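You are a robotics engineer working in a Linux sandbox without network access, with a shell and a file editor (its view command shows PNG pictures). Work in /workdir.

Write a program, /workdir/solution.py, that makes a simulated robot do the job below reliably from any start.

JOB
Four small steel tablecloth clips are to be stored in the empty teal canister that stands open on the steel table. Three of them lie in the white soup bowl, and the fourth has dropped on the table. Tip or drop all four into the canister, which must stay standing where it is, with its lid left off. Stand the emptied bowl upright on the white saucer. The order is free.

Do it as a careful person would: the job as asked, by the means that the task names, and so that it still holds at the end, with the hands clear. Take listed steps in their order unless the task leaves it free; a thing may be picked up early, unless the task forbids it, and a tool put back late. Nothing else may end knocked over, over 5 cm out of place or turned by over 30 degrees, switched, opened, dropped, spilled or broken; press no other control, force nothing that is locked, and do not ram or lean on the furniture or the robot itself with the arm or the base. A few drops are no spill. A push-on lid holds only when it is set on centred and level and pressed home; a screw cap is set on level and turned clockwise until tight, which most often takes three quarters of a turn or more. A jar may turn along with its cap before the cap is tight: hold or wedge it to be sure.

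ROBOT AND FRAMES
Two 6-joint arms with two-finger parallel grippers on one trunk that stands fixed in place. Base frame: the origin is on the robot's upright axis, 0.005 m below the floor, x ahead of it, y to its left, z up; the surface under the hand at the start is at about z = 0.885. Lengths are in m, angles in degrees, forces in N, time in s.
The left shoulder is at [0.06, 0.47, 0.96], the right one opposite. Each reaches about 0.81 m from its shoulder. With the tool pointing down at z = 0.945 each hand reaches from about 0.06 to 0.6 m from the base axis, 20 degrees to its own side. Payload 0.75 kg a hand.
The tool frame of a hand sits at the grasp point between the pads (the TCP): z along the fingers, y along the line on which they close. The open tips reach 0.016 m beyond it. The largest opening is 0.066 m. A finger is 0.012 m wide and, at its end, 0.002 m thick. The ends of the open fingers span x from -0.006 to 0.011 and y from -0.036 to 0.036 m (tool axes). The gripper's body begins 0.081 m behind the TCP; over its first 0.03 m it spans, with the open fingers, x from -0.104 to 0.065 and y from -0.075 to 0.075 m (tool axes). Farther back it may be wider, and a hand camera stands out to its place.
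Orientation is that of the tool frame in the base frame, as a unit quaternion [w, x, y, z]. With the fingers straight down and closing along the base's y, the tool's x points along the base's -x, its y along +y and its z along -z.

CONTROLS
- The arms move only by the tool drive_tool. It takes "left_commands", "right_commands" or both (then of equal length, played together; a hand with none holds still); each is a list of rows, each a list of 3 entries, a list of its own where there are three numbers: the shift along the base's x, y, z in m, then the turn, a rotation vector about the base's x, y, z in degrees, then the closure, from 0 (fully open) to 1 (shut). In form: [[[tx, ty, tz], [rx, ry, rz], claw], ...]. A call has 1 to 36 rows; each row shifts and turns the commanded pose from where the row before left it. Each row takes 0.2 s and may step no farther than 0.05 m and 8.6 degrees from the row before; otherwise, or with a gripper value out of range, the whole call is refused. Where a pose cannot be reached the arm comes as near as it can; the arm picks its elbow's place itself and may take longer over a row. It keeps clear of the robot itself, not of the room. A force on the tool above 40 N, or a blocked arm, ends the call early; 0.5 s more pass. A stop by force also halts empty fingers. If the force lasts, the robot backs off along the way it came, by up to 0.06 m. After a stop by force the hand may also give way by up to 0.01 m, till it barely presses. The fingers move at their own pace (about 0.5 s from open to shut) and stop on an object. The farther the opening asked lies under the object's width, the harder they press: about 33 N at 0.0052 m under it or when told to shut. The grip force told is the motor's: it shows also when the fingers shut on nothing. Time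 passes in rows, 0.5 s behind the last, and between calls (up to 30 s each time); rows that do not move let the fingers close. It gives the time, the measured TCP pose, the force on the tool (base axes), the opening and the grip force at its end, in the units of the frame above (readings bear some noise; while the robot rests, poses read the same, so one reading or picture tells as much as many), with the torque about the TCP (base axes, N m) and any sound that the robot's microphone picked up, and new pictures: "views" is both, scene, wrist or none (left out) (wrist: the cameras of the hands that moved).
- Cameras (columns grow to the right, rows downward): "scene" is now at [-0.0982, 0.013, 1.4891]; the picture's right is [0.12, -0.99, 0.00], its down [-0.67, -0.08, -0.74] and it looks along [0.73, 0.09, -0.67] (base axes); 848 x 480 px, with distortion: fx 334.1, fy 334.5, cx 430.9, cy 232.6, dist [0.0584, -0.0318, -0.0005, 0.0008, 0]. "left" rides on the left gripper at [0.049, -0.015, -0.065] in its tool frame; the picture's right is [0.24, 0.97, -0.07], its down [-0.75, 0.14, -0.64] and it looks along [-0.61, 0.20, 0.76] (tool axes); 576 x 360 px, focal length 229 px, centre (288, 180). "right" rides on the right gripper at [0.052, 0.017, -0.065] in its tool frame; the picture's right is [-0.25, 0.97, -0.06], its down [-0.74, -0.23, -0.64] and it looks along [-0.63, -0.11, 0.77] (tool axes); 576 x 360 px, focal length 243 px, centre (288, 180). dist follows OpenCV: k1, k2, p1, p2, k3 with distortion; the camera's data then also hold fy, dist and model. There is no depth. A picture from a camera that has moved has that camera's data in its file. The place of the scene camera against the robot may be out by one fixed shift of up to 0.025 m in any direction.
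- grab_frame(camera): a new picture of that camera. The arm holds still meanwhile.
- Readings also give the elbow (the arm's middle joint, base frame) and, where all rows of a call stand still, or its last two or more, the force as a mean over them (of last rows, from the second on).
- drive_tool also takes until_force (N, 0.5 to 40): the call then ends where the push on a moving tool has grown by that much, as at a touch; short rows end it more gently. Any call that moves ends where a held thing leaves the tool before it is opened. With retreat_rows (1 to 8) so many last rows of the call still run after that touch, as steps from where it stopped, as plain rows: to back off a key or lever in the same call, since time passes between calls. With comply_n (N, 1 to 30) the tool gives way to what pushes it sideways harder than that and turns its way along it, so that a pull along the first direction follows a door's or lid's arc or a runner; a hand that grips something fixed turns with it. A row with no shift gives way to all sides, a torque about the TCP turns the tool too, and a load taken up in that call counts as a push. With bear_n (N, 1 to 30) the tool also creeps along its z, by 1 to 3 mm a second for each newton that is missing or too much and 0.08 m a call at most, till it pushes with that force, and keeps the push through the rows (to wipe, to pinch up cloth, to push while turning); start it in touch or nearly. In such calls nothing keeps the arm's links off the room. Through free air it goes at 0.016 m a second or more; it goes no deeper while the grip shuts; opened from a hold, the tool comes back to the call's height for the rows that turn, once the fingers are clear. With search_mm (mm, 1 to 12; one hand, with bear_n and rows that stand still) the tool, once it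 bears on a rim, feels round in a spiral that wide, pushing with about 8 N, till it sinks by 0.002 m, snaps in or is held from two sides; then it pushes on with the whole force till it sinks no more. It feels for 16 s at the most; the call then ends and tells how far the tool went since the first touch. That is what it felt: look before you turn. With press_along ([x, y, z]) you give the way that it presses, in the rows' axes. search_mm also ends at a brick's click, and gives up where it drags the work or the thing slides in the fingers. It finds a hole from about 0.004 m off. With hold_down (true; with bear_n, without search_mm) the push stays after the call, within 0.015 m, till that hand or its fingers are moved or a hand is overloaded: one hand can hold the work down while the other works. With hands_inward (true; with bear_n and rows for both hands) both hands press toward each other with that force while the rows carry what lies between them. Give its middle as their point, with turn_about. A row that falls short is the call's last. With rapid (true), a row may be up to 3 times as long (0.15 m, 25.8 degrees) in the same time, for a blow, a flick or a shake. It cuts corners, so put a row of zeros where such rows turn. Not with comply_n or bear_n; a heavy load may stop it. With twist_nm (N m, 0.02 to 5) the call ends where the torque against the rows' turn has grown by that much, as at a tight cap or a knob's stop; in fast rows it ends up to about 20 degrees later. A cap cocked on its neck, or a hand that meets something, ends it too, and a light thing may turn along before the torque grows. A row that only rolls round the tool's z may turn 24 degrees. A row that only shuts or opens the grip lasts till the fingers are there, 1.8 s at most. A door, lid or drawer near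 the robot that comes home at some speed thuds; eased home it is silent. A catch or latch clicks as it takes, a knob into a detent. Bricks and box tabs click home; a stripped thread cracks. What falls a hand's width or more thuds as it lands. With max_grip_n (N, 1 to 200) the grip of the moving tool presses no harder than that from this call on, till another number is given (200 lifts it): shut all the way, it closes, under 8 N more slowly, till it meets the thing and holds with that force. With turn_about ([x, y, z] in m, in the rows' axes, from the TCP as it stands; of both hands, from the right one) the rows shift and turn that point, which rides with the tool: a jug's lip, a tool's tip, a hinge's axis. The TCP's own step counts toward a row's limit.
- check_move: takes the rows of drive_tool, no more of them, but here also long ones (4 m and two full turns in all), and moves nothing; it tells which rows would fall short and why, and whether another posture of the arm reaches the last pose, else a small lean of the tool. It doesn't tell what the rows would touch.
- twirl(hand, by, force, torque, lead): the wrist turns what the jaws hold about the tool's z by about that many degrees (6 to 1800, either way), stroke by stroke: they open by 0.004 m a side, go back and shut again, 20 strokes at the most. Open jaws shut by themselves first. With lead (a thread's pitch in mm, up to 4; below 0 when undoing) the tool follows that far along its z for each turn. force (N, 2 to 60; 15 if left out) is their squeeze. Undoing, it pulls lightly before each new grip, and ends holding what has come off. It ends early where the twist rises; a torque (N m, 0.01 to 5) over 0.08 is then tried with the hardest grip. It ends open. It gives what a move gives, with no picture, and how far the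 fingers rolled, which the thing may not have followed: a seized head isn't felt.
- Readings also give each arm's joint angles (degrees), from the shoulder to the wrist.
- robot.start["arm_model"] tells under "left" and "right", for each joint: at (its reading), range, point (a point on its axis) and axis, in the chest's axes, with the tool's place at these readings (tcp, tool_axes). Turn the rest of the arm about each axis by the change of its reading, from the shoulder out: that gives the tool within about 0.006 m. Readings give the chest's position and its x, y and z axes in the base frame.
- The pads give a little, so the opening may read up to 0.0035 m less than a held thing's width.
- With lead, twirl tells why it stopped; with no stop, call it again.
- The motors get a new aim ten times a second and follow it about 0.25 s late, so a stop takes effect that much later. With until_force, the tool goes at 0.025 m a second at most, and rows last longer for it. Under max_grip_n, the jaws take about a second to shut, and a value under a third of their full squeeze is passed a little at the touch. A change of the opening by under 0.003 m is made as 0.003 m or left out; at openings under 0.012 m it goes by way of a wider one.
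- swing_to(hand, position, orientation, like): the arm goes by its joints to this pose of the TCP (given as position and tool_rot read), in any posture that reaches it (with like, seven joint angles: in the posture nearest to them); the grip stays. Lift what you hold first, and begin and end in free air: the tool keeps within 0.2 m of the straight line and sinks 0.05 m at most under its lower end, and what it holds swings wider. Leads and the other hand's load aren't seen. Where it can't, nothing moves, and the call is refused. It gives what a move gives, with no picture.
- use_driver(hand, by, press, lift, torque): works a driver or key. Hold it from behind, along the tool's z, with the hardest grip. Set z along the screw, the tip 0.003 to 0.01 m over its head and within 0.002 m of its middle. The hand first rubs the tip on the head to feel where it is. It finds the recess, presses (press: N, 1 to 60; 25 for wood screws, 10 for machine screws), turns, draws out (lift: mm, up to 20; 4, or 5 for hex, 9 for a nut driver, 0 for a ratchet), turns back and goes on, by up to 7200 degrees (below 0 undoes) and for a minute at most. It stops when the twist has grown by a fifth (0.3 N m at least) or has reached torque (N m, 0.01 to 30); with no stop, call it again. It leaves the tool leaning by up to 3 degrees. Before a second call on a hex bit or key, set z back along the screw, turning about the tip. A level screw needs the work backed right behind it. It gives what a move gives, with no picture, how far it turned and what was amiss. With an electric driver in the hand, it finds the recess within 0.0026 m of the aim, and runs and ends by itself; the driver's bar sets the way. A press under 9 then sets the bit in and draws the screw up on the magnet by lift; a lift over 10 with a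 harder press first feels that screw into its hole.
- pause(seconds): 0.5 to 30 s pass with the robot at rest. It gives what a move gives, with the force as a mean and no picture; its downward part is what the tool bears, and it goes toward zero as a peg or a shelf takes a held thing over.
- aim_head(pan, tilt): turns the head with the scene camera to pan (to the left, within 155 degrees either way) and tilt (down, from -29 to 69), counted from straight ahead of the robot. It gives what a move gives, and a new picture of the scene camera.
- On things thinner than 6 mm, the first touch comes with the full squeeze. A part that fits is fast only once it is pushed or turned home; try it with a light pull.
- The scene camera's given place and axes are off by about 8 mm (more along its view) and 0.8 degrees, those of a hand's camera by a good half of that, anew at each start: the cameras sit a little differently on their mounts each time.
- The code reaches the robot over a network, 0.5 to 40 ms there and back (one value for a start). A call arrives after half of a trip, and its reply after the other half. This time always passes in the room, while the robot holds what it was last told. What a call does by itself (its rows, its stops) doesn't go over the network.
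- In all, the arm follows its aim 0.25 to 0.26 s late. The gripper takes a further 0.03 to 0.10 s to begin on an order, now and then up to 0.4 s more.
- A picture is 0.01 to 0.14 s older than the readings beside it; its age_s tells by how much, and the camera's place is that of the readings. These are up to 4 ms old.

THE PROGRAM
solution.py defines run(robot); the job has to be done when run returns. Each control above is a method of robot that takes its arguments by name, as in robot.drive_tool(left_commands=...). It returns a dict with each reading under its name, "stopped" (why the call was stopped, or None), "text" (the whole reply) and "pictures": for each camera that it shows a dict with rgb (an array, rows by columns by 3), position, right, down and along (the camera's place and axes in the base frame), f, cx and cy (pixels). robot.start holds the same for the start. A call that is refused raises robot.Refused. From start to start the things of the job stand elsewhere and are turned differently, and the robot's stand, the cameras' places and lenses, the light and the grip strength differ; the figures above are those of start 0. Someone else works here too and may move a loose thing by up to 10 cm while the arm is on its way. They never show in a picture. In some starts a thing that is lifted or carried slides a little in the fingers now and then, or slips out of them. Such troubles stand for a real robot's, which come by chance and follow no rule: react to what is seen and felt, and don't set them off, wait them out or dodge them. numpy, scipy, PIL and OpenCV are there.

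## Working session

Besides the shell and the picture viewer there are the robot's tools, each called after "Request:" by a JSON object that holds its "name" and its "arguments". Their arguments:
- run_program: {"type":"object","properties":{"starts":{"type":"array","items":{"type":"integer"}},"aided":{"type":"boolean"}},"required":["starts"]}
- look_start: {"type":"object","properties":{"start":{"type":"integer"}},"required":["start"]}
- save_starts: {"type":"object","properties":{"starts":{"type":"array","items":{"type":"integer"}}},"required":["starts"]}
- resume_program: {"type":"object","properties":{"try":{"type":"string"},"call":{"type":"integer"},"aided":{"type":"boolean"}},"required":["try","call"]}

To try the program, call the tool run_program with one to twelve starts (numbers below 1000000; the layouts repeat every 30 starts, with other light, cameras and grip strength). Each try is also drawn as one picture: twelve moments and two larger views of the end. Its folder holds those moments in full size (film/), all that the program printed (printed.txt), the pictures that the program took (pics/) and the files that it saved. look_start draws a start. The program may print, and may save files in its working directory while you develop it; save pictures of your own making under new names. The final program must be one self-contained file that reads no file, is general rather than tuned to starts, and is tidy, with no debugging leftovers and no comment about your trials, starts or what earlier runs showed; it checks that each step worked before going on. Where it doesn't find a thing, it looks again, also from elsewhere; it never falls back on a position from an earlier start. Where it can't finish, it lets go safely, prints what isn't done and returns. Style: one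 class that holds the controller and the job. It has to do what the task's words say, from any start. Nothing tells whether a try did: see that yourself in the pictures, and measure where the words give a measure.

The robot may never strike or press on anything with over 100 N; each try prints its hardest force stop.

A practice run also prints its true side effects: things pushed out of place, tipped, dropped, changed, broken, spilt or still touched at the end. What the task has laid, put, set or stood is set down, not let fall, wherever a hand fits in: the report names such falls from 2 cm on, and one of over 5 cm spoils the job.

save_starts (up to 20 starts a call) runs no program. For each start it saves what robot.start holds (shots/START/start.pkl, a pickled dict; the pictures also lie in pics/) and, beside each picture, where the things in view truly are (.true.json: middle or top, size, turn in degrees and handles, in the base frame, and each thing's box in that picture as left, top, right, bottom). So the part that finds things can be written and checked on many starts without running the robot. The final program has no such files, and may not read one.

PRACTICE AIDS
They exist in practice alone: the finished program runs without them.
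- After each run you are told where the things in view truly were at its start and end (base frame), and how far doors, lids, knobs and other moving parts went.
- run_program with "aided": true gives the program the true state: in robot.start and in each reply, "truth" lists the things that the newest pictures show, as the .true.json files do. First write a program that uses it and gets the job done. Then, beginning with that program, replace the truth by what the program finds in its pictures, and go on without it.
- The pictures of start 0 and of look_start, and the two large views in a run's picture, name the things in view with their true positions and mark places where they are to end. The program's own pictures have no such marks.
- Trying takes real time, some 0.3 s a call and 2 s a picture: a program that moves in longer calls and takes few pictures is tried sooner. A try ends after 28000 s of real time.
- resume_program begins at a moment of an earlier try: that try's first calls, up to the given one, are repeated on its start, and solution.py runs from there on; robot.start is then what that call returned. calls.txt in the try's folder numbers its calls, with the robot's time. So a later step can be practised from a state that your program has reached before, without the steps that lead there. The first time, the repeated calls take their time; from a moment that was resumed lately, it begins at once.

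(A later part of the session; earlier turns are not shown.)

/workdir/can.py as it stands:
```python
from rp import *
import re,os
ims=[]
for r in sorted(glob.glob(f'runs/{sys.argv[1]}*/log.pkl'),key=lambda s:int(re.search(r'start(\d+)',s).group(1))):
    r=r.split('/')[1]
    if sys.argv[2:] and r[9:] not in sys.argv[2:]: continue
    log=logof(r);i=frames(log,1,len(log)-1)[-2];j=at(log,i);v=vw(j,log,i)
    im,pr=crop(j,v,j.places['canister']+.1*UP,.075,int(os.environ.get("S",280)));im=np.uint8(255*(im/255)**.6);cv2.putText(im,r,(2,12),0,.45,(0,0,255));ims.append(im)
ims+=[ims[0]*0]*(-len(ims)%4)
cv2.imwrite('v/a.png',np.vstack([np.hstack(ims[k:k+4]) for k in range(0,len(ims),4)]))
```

Request:
{"name": "run_program", "arguments": {"starts": [104,105,106,107,108,109,110,111,112,113,115,118]}}

```text
start 104: the program ran to its end; ended at 689 s after 392 calls; force stops 0; side effects: none; picture: runs/027_start104/film.png
truly, at the start (base frame, m): tablecloth clip middle [0.464, -0.274, 0.898], turned -132.0 degrees; canister middle [0.352, -0.031, 0.951], turned -100.0 degrees; tablecloth clip middle [0.474, -0.263, 0.911], turned -89.0 degrees; tablecloth clip middle [0.478, -0.247, 0.898], turned -13.0 degrees; tablecloth clip middle [0.378, 0.159, 0.89], turned -85.0 degrees; soup bowl middle [0.459, -0.258, 0.913], turned -95.0 degrees; saucer middle [0.629, -0.174, 0.892], turned 160.0 degrees; stained napkin middle [0.521, 0.418, 0.885], its own corners [[0.305, 0.539, 0.884], [0.395, 0.204, 0.884], [0.738, 0.295, 0.885], [0.647, 0.636, 0.886]], 99% lying open; napkin middle [0.44, -0.548, 0.884], its own corners [[0.288, -0.333, 0.886], [0.23, -0.692, 0.885], [0.585, -0.755, 0.885], [0.642, -0.396, 0.885]], 100% lying open
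truly, at the end (base frame, m): tablecloth clip middle [0.345, -0.015, 0.896], turned 92.0 degrees; canister middle [0.353, -0.031, 0.951], turned -100.0 degrees; tablecloth clip middle [0.382, -0.007, 0.894], turned 94.0 degrees; tablecloth clip middle [0.349, -0.053, 0.904], turned -6.0 degrees; tablecloth clip middle [0.373, -0.005, 0.904], turned -10.0 degrees; soup bowl middle [0.631, -0.173, 0.922], turned -52.0 degrees; saucer middle [0.629, -0.174, 0.892], turned 160.0 degrees; napkin middle [0.44, -0.548, 0.884], its own corners [[0.288, -0.333, 0.886], [0.23, -0.692, 0.885], [0.585, -0.755, 0.885], [0.642, -0.396, 0.885]], 100% lying open; stained napkin middle [0.521, 0.418, 0.885], its own corners [[0.305, 0.539, 0.884], [0.395, 0.204, 0.884], [0.738, 0.295, 0.885], [0.647, 0.636, 0.886]], 99% lying open
truly, parts that move: iron heat dial turns from 0 (shut) to 270 (open) degrees: 0 at the start, 0 to 0 on the way, 0 at the end
The bowl stands empty on the saucer, and no clip is to be seen on the table.

start 105: the program ran to its end; ended at 306 s after 155 calls; force stops 0; side effects: none; picture: runs/027_start105/film.png
truly, at the start (base frame, m): tablecloth clip middle [0.539, -0.302, 0.903], turned -100.0 degrees; canister middle [0.451, -0.024, 0.942], turned -153.0 degrees; tablecloth clip middle [0.514, -0.253, 0.913], turned 102.0 degrees; tablecloth clip middle [0.529, -0.288, 0.889], turned 26.0 degrees; tablecloth clip middle [0.439, 0.118, 0.881], turned -109.0 degrees; soup bowl middle [0.535, -0.286, 0.903], turned -85.0 degrees; saucer middle [0.697, -0.18, 0.882], turned 102.0 degrees; stained napkin middle [0.481, 0.391, 0.876], its own corners [[0.248, 0.474, 0.875], [0.393, 0.159, 0.875], [0.716, 0.307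, 0.875], [0.569, 0.627, 0.876]], 99% lying open
truly, at the end (base frame, m): canister middle [0.45, -0.023, 0.942], turned -153.0 degrees; soup bowl middle [0.698, -0.189, 0.912], turned -157.0 degrees; saucer middle [0.697, -0.18, 0.882], turned 102.0 degrees; stained napkin middle [0.481, 0.391, 0.876], its own corners [[0.248, 0.474, 0.875], [0.393, 0.159, 0.875], [0.716, 0.307, 0.875], [0.569, 0.627, 0.876]], 99% lying open; napkin middle [0.565, -0.575, 0.875], its own corners [[0.378, -0.389, 0.877], [0.383, -0.752, 0.875], [0.743, -0.754, 0.875], [0.739, -0.391, 0.876]], 100% lying open
The bowl stands empty on the saucer, and no clip is to be seen on the table.

start 106: the program ran to its end; ended at 299 s after 151 calls; force stops 0; side effects: none; picture: runs/027_start106/film.png
truly, at the start (base frame, m): tablecloth clip middle [0.593, 0.26, 0.919], turned -149.0 degrees; canister middle [0.423, 0.341, 0.954], turned -34.0 degrees; tablecloth clip middle [0.573, 0.26, 0.914], turned -54.0 degrees; tablecloth clip middle [0.58, 0.236, 0.901], turned -149.0 degrees; tablecloth clip middle [0.503, 0.482, 0.893], turned 45.0 degrees; soup bowl middle [0.581, 0.25, 0.915], turned -84.0 degrees; saucer middle [0.734, 0.371, 0.895], turned -7.0 degrees
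truly, at the end (base frame, m): tablecloth clip middle [0.452, 0.336, 0.911], turned -110.0 degrees; canister middle [0.423, 0.342, 0.954], turned -34.0 degrees; tablecloth clip middle [0.443, 0.361, 0.899], turned -24.0 degrees; tablecloth clip middle [0.392, 0.337, 0.897], turned 131.0 degrees; tablecloth clip middle [0.426, 0.311, 0.904], turned -146.0 degrees; soup bowl middle [0.738, 0.374, 0.924], turned -133.0 degrees; saucer middle [0.734, 0.371, 0.895], turned -7.0 degrees
The bowl stands empty on the saucer, and no clip is to be seen on the table.

start 107: the program ran to its end; ended at 361 s after 190 calls; force stops 0; side effects: none; picture: runs/027_start107/film.png
truly, at the start (base frame, m): tablecloth clip middle [0.53, -0.074, 0.91], turned -120.0 degrees; canister middle [0.43, 0.117, 0.949], turned 147.0 degrees; tablecloth clip middle [0.515, -0.027, 0.92], turned -170.0 degrees; tablecloth clip middle [0.514, -0.051, 0.896], turned 0.0 degrees; tablecloth clip middle [0.344, 0.346, 0.888], turned 61.0 degrees; soup bowl middle [0.519, -0.051, 0.91], turned -83.0 degrees; saucer middle [0.637, 0.124, 0.889], turned -171.0 degrees; napkin middle [0.558, -0.339, 0.882], its own corners [[0.366, -0.158, 0.884], [0.381, -0.522, 0.882], [0.741, -0.513, 0.882], [0.726, -0.15, 0.883]], 100% lying open
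truly, at the end (base frame, m): tablecloth clip middle [0.436, 0.11, 0.892], turned -31.0 degrees; canister middle [0.431, 0.116, 0.949], turned 147.0 degrees; tablecloth clip middle [0.443, 0.111, 0.9], turned -97.0 degrees; tablecloth clip middle [0.437, 0.15, 0.907], turned -10.0 degrees; tablecloth clip middle [0.434, 0.114, 0.919], turned -28.0 degrees; soup bowl middle [0.638, 0.123, 0.919], turned -98.0 degrees; saucer middle [0.637, 0.124, 0.889], turned -171.0 degrees; stained napkin middle [0.446, 0.624, 0.883], its own corners [[0.21, 0.7, 0.882], [0.364, 0.39, 0.882], [0.683, 0.546, 0.882], [0.526, 0.862, 0.883]], 99% lying open; napkin middle [0.558, -0.339, 0.882], its own corners [[0.366, -0.158, 0.884], [0.381, -0.522, 0.882], [0.741, -0.513, 0.882], [0.726, -0.15, 0.883]], 100% lying open; lid middle [0.614, 0.343, 0.903], turned -83.0 degrees
The bowl stands empty on the saucer, and no clip is to be seen on the table.

start 108: the program ran to its end; ended at 287 s after 147 calls; force stops 0; side effects: none; picture: runs/027_start108/film.png
truly, at the start (base frame, m): tablecloth clip middle [0.574, -0.282, 0.91], turned -103.0 degrees; canister middle [0.435, -0.017, 0.949], turned -164.0 degrees; tablecloth clip middle [0.551, -0.246, 0.922], turned -125.0 degrees; tablecloth clip middle [0.558, -0.267, 0.897], turned 13.0 degrees; tablecloth clip middle [0.35, 0.135, 0.889], turned -30.0 degrees; soup bowl middle [0.558, -0.265, 0.91], turned -84.0 degrees; saucer middle [0.698, -0.172, 0.89], turned -170.0 degrees; stained napkin middle [0.489, 0.411, 0.883], its own corners [[0.253, 0.488, 0.882], [0.406, 0.177, 0.882], [0.725, 0.332, 0.883], [0.57, 0.649, 0.884]], 99% lying open
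truly, at the end (base frame, m): tablecloth clip middle [0.419, -0.009, 0.893], turned -120.0 degrees; canister middle [0.436, -0.019, 0.949], turned -164.0 degrees; tablecloth clip middle [0.456, -0.004, 0.912], turned 30.0 degrees; tablecloth clip middle [0.428, -0.035, 0.912], turned -26.0 degrees; tablecloth clip middle [0.428, -0.031, 0.902], turned 81.0 degrees; soup bowl middle [0.7, -0.171, 0.919], turned -102.0 degrees; saucer middle [0.698, -0.172, 0.89], turned -170.0 degrees; stained napkin middle [0.489, 0.411, 0.883], its own corners [[0.253, 0.488, 0.882], [0.406, 0.177, 0.882], [0.725, 0.332, 0.883], [0.57, 0.649, 0.884]], 99% lying open; napkin middle [0.595, -0.553, 0.882], its own corners [[0.404, -0.371, 0.884], [0.417, -0.735, 0.883], [0.777, -0.728, 0.882], [0.764, -0.365, 0.883]], 100% lying open
The bowl stands empty on the saucer, and no clip is to be seen on the table.

start 109: the program ran to its end; ended at 312 s after 159 calls; force stops 0; side effects: none; picture: runs/027_start109/film.png
truly, at the start (base frame, m): tablecloth clip middle [0.446, -0.236, 0.899], turned -144.0 degrees; canister middle [0.301, 0.019, 0.939], turned 132.0 degrees; tablecloth clip middle [0.469, -0.203, 0.891], turned -61.0 degrees; tablecloth clip middle [0.44, -0.205, 0.886], turned -95.0 degrees; tablecloth clip middle [0.471, 0.092, 0.878], turned -35.0 degrees; soup bowl middle [0.446, -0.205, 0.9], turned -90.0 degrees; saucer middle [0.566, -0.095, 0.879], turned -90.0 degrees; stained napkin middle [0.45, 0.474, 0.873], its own corners [[0.224, 0.576, 0.872], [0.342, 0.25, 0.872], [0.676, 0.37, 0.872], [0.557, 0.702, 0.873]], 99% lying open
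truly, at the end (base frame, m): tablecloth clip middle [0.328, 0.039, 0.882], turned 85.0 degrees; canister middle [0.302, 0.019, 0.939], turned 132.0 degrees; tablecloth clip middle [0.31, 0.008, 0.887], turned 160.0 degrees; soup bowl middle [0.567, -0.089, 0.909], turned -80.0 degrees; saucer middle [0.566, -0.095, 0.879], turned -90.0 degrees; napkin middle [0.451, -0.496, 0.872], its own corners [[0.281, -0.294, 0.874], [0.254, -0.657, 0.872], [0.613, -0.689, 0.872], [0.64, -0.327, 0.873]], 100% lying open; stained napkin middle [0.45, 0.474, 0.873], its own corners [[0.224, 0.576, 0.872], [0.342, 0.25, 0.872], [0.676, 0.37, 0.872], [0.557, 0.702, 0.873]], 99% lying open
The bowl stands empty on the saucer, and no clip is to be seen on the table.

start 110: the program ran to its end; ended at 287 s after 152 calls; force stops 0; side effects: none; picture: runs/027_start110/film.png
truly, at the start (base frame, m): tablecloth clip middle [0.46, -0.135, 0.903], turned -123.0 degrees; canister middle [0.37, 0.085, 0.938], turned -16.0 degrees; tablecloth clip middle [0.488, -0.115, 0.899], turned -61.0 degrees; tablecloth clip middle [0.459, -0.118, 0.886], turned 148.0 degrees; tablecloth clip middle [0.449, 0.293, 0.878], turned 30.0 degrees; soup bowl middle [0.465, -0.118, 0.9], turned -93.0 degrees; saucer middle [0.635, -0.099, 0.879], turned 83.0 degrees; napkin middle [0.454, -0.408, 0.871], its own corners [[0.295, -0.197, 0.873], [0.247, -0.557, 0.872], [0.604, -0.611, 0.872], [0.652, -0.251, 0.872]], 100% lying open; stained napkin middle [0.51, 0.56, 0.872], its own corners [[0.291, 0.675, 0.872], [0.389, 0.343, 0.872], [0.73, 0.442, 0.872], [0.63, 0.781, 0.873]], 99% lying open
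truly, at the end (base frame, m): tablecloth clip middle [0.385, 0.072, 0.882], turned -44.0 degrees; canister middle [0.369, 0.085, 0.938], turned -16.0 degrees; tablecloth clip middle [0.374, 0.113, 0.88], turned -9.0 degrees; tablecloth clip middle [0.34, 0.088, 0.9], turned -27.0 degrees; tablecloth clip middle [0.348, 0.077, 0.885], turned 122.0 degrees; soup bowl middle [0.637, -0.099, 0.909], turned -178.0 degrees; saucer middle [0.635, -0.099, 0.879], turned 83.0 degrees; napkin middle [0.454, -0.408, 0.871], its own corners [[0.295, -0.197, 0.873], [0.247, -0.557, 0.872], [0.604, -0.611, 0.872], [0.652, -0.251, 0.872]], 100% lying open; stained napkin middle [0.51, 0.56, 0.872], its own corners [[0.291, 0.675, 0.872], [0.389, 0.343, 0.872], [0.73, 0.442, 0.872], [0.63, 0.781, 0.873]], 99% lying open
The bowl stands empty on the saucer, and no clip is to be seen on the table.

start 111: the program ran to its end; ended at 299 s after 158 calls; force stops 0; side effects: none; picture: runs/027_start111/film.png
truly, at the start (base frame, m): tablecloth clip middle [0.448, -0.2, 0.911], turned -161.0 degrees; canister middle [0.35, 0.004, 0.952], turned -55.0 degrees; tablecloth clip middle [0.436, -0.198, 0.902], turned -64.0 degrees; tablecloth clip middle [0.43, -0.206, 0.899], turned -57.0 degrees; tablecloth clip middle [0.419, 0.22, 0.891], turned 21.0 degrees; soup bowl middle [0.436, -0.205, 0.913], turned -91.0 degrees; saucer middle [0.599, -0.094, 0.892], turned -85.0 degrees; stained napkin middle [0.453, 0.474, 0.886], its own corners [[0.229, 0.58, 0.885], [0.341, 0.252, 0.885], [0.677, 0.365, 0.885], [0.564, 0.699, 0.886]], 99% lying open; napkin middle [0.436, -0.496, 0.885], its own corners [[0.269, -0.291, 0.887], [0.236, -0.653, 0.885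], [0.594, -0.693, 0.885], [0.628, -0.331, 0.886]], 100% lying open
truly, at the end (base frame, m): canister middle [0.35, 0.005, 0.952], turned -55.0 degrees; soup bowl middle [0.603, -0.092, 0.922], turned -118.0 degrees; saucer middle [0.599, -0.094, 0.892], turned -85.0 degrees; stained napkin middle [0.453, 0.474, 0.886], its own corners [[0.229, 0.58, 0.885], [0.341, 0.252, 0.885], [0.677, 0.365, 0.885], [0.564, 0.699, 0.886]], 99% lying open; napkin middle [0.436, -0.496, 0.885], its own corners [[0.269, -0.291, 0.887], [0.236, -0.653, 0.885], [0.594, -0.693, 0.885], [0.628, -0.331, 0.886]], 100% lying open
truly, parts that move: iron heat dial turns from 0 (shut) to 270 (open) degrees: 0 at the start, 0 to 0 on the way, 0 at the end
The bowl stands empty on the saucer, and no clip is to be seen on the table.

start 112: the program ran to its end; ended at 356 s after 183 calls; force stops 0; side effects: none; picture: runs/027_start112/film.png
truly, at the start (base frame, m): tablecloth clip middle [0.542, -0.265, 0.913], turned 89.0 degrees; canister middle [0.435, -0.111, 0.952], turned -179.0 degrees; tablecloth clip middle [0.533, -0.247, 0.924], turned -102.0 degrees; tablecloth clip middle [0.545, -0.269, 0.9], turned -144.0 degrees; tablecloth clip middle [0.444, 0.054, 0.892], turned -119.0 degrees; soup bowl middle [0.546, -0.265, 0.914], turned -83.0 degrees; saucer middle [0.683, -0.162, 0.893], turned 11.0 degrees; stained napkin middle [0.473, 0.41, 0.886], its own corners [[0.237, 0.486, 0.885], [0.392, 0.176, 0.885], [0.71, 0.332, 0.886], [0.554, 0.648, 0.887]], 99% lying open
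truly, at the end (base frame, m): canister middle [0.435, -0.111, 0.952], turned -179.0 degrees; tablecloth clip middle [0.453, -0.127, 0.909], turned -156.0 degrees; soup bowl middle [0.688, -0.163, 0.923], turned -159.0 degrees; saucer middle [0.683, -0.162, 0.893], turned 11.0 degrees; stained napkin middle [0.473, 0.41, 0.886], its own corners [[0.237, 0.486, 0.885], [0.392, 0.176, 0.885], [0.71, 0.332, 0.886], [0.554, 0.648, 0.887]], 99% lying open; napkin middle [0.584, -0.553, 0.885], its own corners [[0.392, -0.372, 0.887], [0.406, -0.736, 0.886], [0.767, -0.728, 0.886], [0.752, -0.364, 0.886]], 100% lying open
The bowl stands empty on the saucer, and no clip is to be seen on the table.

start 113: the program ran to its end; ended at 301 s after 156 calls; force stops 0; side effects: none; picture: runs/027_start113/film.png
truly, at the start (base frame, m): tablecloth clip middle [0.491, -0.171, 0.884], turned -127.0 degrees; canister middle [0.37, 0.101, 0.938], turned 111.0 degrees; tablecloth clip middle [0.483, -0.141, 0.896], turned -88.0 degrees; tablecloth clip middle [0.502, -0.143, 0.884], turned -7.0 degrees; tablecloth clip middle [0.492, 0.257, 0.876], turned 136.0 degrees; soup bowl middle [0.486, -0.15, 0.899], turned -94.0 degrees; saucer middle [0.637, -0.095, 0.878], turned -5.0 degrees; stained napkin middle [0.535, 0.527, 0.871], its own corners [[0.316, 0.644, 0.871], [0.413, 0.311, 0.871], [0.754, 0.408, 0.871], [0.656, 0.748, 0.872]], 99% lying open
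truly, at the end (base frame, m): tablecloth clip middle [0.386, 0.105, 0.88], turned -25.0 degrees; canister middle [0.37, 0.101, 0.938], turned 111.0 degrees; tablecloth clip middle [0.341, 0.078, 0.88], turned 167.0 degrees; tablecloth clip middle [0.352, 0.12, 0.88], turned 77.0 degrees; tablecloth clip middle [0.377, 0.118, 0.891], turned 85.0 degrees; soup bowl middle [0.637, -0.088, 0.908], turned -122.0 degrees; saucer middle [0.637, -0.095, 0.878], turned -5.0 degrees; napkin middle [0.473, -0.44, 0.871], its own corners [[0.316, -0.228, 0.872], [0.266, -0.588, 0.871], [0.622, -0.644, 0.871], [0.672, -0.284, 0.871]], 100% lying open; stained napkin middle [0.535, 0.527, 0.871], its own corners [[0.316, 0.644, 0.871], [0.413, 0.311, 0.871], [0.754, 0.408, 0.871], [0.656, 0.748, 0.872]], 99% lying open
The bowl stands empty on the saucer, and no clip is to be seen on the table.

start 115: the program ran to its end; ended at 300 s after 157 calls; force stops 0; side effects: none; picture: runs/027_start115/film.png
truly, at the start (base frame, m): tablecloth clip middle [0.488, -0.164, 0.899], turned -100.0 degrees; canister middle [0.318, 0.058, 0.952], turned 24.0 degrees; tablecloth clip middle [0.465, -0.162, 0.909], turned -51.0 degrees; tablecloth clip middle [0.489, -0.132, 0.899], turned 12.0 degrees; tablecloth clip middle [0.483, 0.194, 0.891], turned 170.0 degrees; soup bowl middle [0.477, -0.152, 0.914], turned -88.0 degrees; saucer middle [0.518, 0.027, 0.893], turned 1.0 degrees; stained napkin middle [0.456, 0.527, 0.886], its own corners [[0.226, 0.62, 0.885], [0.357, 0.299, 0.885], [0.686, 0.431, 0.886], [0.554, 0.759, 0.887]], 99% lying open; napkin middle [0.494, -0.442, 0.885], its own corners [[0.316, -0.247, 0.887], [0.303, -0.61, 0.886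], [0.663, -0.629, 0.886], [0.676, -0.266, 0.886]], 100% lying open
truly, at the end (base frame, m): tablecloth clip middle [0.333, 0.068, 0.909], turned -42.0 degrees; canister middle [0.318, 0.058, 0.952], turned 24.0 degrees; tablecloth clip middle [0.334, 0.047, 0.895], turned -56.0 degrees; tablecloth clip middle [0.307, 0.093, 0.898], turned 54.0 degrees; tablecloth clip middle [0.295, 0.052, 0.893], turned 122.0 degrees; soup bowl middle [0.519, 0.03, 0.923], turned -102.0 degrees; saucer middle [0.518, 0.027, 0.893], turned 1.0 degrees; stained napkin middle [0.456, 0.527, 0.886], its own corners [[0.226, 0.62, 0.885], [0.357, 0.299, 0.885], [0.686, 0.431, 0.886], [0.554, 0.759, 0.887]], 99% lying open; napkin middle [0.494, -0.442, 0.885], its own corners [[0.316, -0.247, 0.887], [0.303, -0.61, 0.886], [0.663, -0.629, 0.886], [0.676, -0.266, 0.886]], 100% lying open
The bowl stands empty on the saucer, and no clip is to be seen on the table.

start 118: the program ran to its end; ended at 354 s after 182 calls; force stops 0; side effects: none; picture: runs/027_start118/film.png
truly, at the start (base frame, m): tablecloth clip middle [0.512, -0.067, 0.911], turned -111.0 degrees; canister middle [0.371, 0.101, 0.942], turned -77.0 degrees; tablecloth clip middle [0.534, -0.043, 0.903], turned -53.0 degrees; tablecloth clip middle [0.516, -0.041, 0.889], turned 152.0 degrees; tablecloth clip middle [0.396, 0.255, 0.881], turned -60.0 degrees; soup bowl middle [0.513, -0.048, 0.904], turned -83.0 degrees; saucer middle [0.619, 0.075, 0.883], turned -83.0 degrees; napkin middle [0.551, -0.336, 0.875], its own corners [[0.359, -0.156, 0.877], [0.374, -0.519, 0.876], [0.734, -0.51, 0.876], [0.719, -0.147, 0.876]], 100% lying open
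truly, at the end (base frame, m): tablecloth clip middle [0.357, 0.078, 0.885], turned -87.0 degrees; canister middle [0.372, 0.102, 0.942], turned -77.0 degrees; tablecloth clip middle [0.375, 0.107, 0.897], turned -36.0 degrees; tablecloth clip middle [0.396, 0.117, 0.884], turned 121.0 degrees; tablecloth clip middle [0.371, 0.101, 0.911], turned 87.0 degrees; soup bowl middle [0.62, 0.072, 0.913], turned -83.0 degrees; saucer middle [0.619, 0.075, 0.883], turned -83.0 degrees; stained napkin middle [0.439, 0.627, 0.876], its own corners [[0.204, 0.703, 0.875], [0.358, 0.392, 0.875], [0.676, 0.549, 0.876], [0.52, 0.865, 0.877]], 99% lying open; napkin middle [0.551, -0.336, 0.875], its own corners [[0.359, -0.156, 0.877], [0.374, -0.519, 0.876], [0.734, -0.51, 0.876], [0.719, -0.147, 0.876]], 100% lying open; lid middle [0.608, 0.345, 0.897], turned -83.0 degrees
The bowl stands empty on the saucer, and no clip is to be seen on the table.
```

```bash
cd /workdir && python3 can.py 027 105 109 111 112; python3 rep.py 027 | tail -40; python3 aud.py 027 | tail -20
```

```text
027_start104 t 688 Fmax 31 cal ['scene:0.9829,left:0.9698,right:0.9683'] conf .41 .49 .36 .16 | hold 8 1 7 6 1 4 1 1 2 2 10 1 18 16 8 9 3 10 10 2 4 0 | thuds pour pour
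027_start105 t 305 Fmax 34 cal ['scene:0.9872,left:0.9638,right:0.9339'] conf .48 .28 | hold 8 4 7 9 9 5 | thuds pour drop_clip
027_start106 t 298 Fmax 33 cal ['scene:0.9825,left:0.9660,right:0.9411'] conf .48 - | hold 9 1 7 8 1 | thuds pour pour drop_clip
027_start107 t 361 Fmax 29 cal ['scene:0.9815,left:0.8872,right:0.9253'] conf .41 .23 .24 | hold 5 5 8 5 7 11 5 | thuds pour pour drop_clip
027_start108 t 286 Fmax 32 cal ['scene:0.9870,left:0.9779,right:0.9710'] conf .49 | hold 16 3 5 6 4 | thuds pour
027_start109 t 311 Fmax 31 cal ['scene:0.9957,left:0.9664,right:0.9218'] conf .39 - .15 | hold 5 5 6 4 5 | thuds pour pour
027_start110 t 287 Fmax 35 cal ['scene:0.9644,left:0.9570,right:0.9547'] conf .43 .20 | hold 4 1 12 9 6 | thuds pour drop_clip
027_start111 t 299 Fmax 32 cal ['scene:0.9872,left:0.9504,right:0.9650'] conf .54 - - | hold 6 2 2 5 3 | thuds pour drop_clip
027_start112 t 355 Fmax 32 cal ['scene:0.9729,left:0.9634,right:0.9570'] conf .47 .44 | hold 14 1 2 5 3 | thuds pour
027_start113 t 301 Fmax 32 cal ['scene:0.9464,left:0.9571,right:0.9337'] conf .44 .24 | hold 5 4 8 10 9 | thuds pour drop_clip
027_start115 t 299 Fmax 30 cal ['scene:0.9774,left:0.9438,right:0.9772'] conf .51 .21 | hold 7 1 3 1 1 | thuds pour drop_clip
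027_start118 t 354 Fmax 28 cal ['scene:0.9818,left:0.9482,right:0.8913'] conf .47 .19 | hold 5 3 5 3 5 4 6 | thuds pour drop_clip
  [160] left can 0.008 ball 0 room 0.008 ['drop_clip', 'glide']
027_start108

027_start109
  [127] left can 0.004 ball 0 room 0.004 ['drop_clip', 'glide']
027_start110
  [126] left can 0.007 ball 0 room 0.007 ['drop_clip', 'glide']
027_start111

027_start112
  [160] left can 0.011 ball 0 room 0.011 ['drop_clip', 'glide']
  [166] left can 0.008 ball 4 room 0.008 ['drop_clip', 'glide']
027_start113
  [54] right can 0.188 ball 15 room 0.011 ['see_to_bowl', 'take_bowl', 'settle']
  [76] right can 0.011 ball 10 room 0.011 ['pour']
  [77] right can 0.012 ball 10 room 0.012 ['pour']
027_start115
  [132] left can 0.008 ball 0 room 0.008 ['drop_clip', 'glide']
027_start118
  [157] left can 0.002 ball 4 room 0.002 ['drop_clip', 'glide']
```

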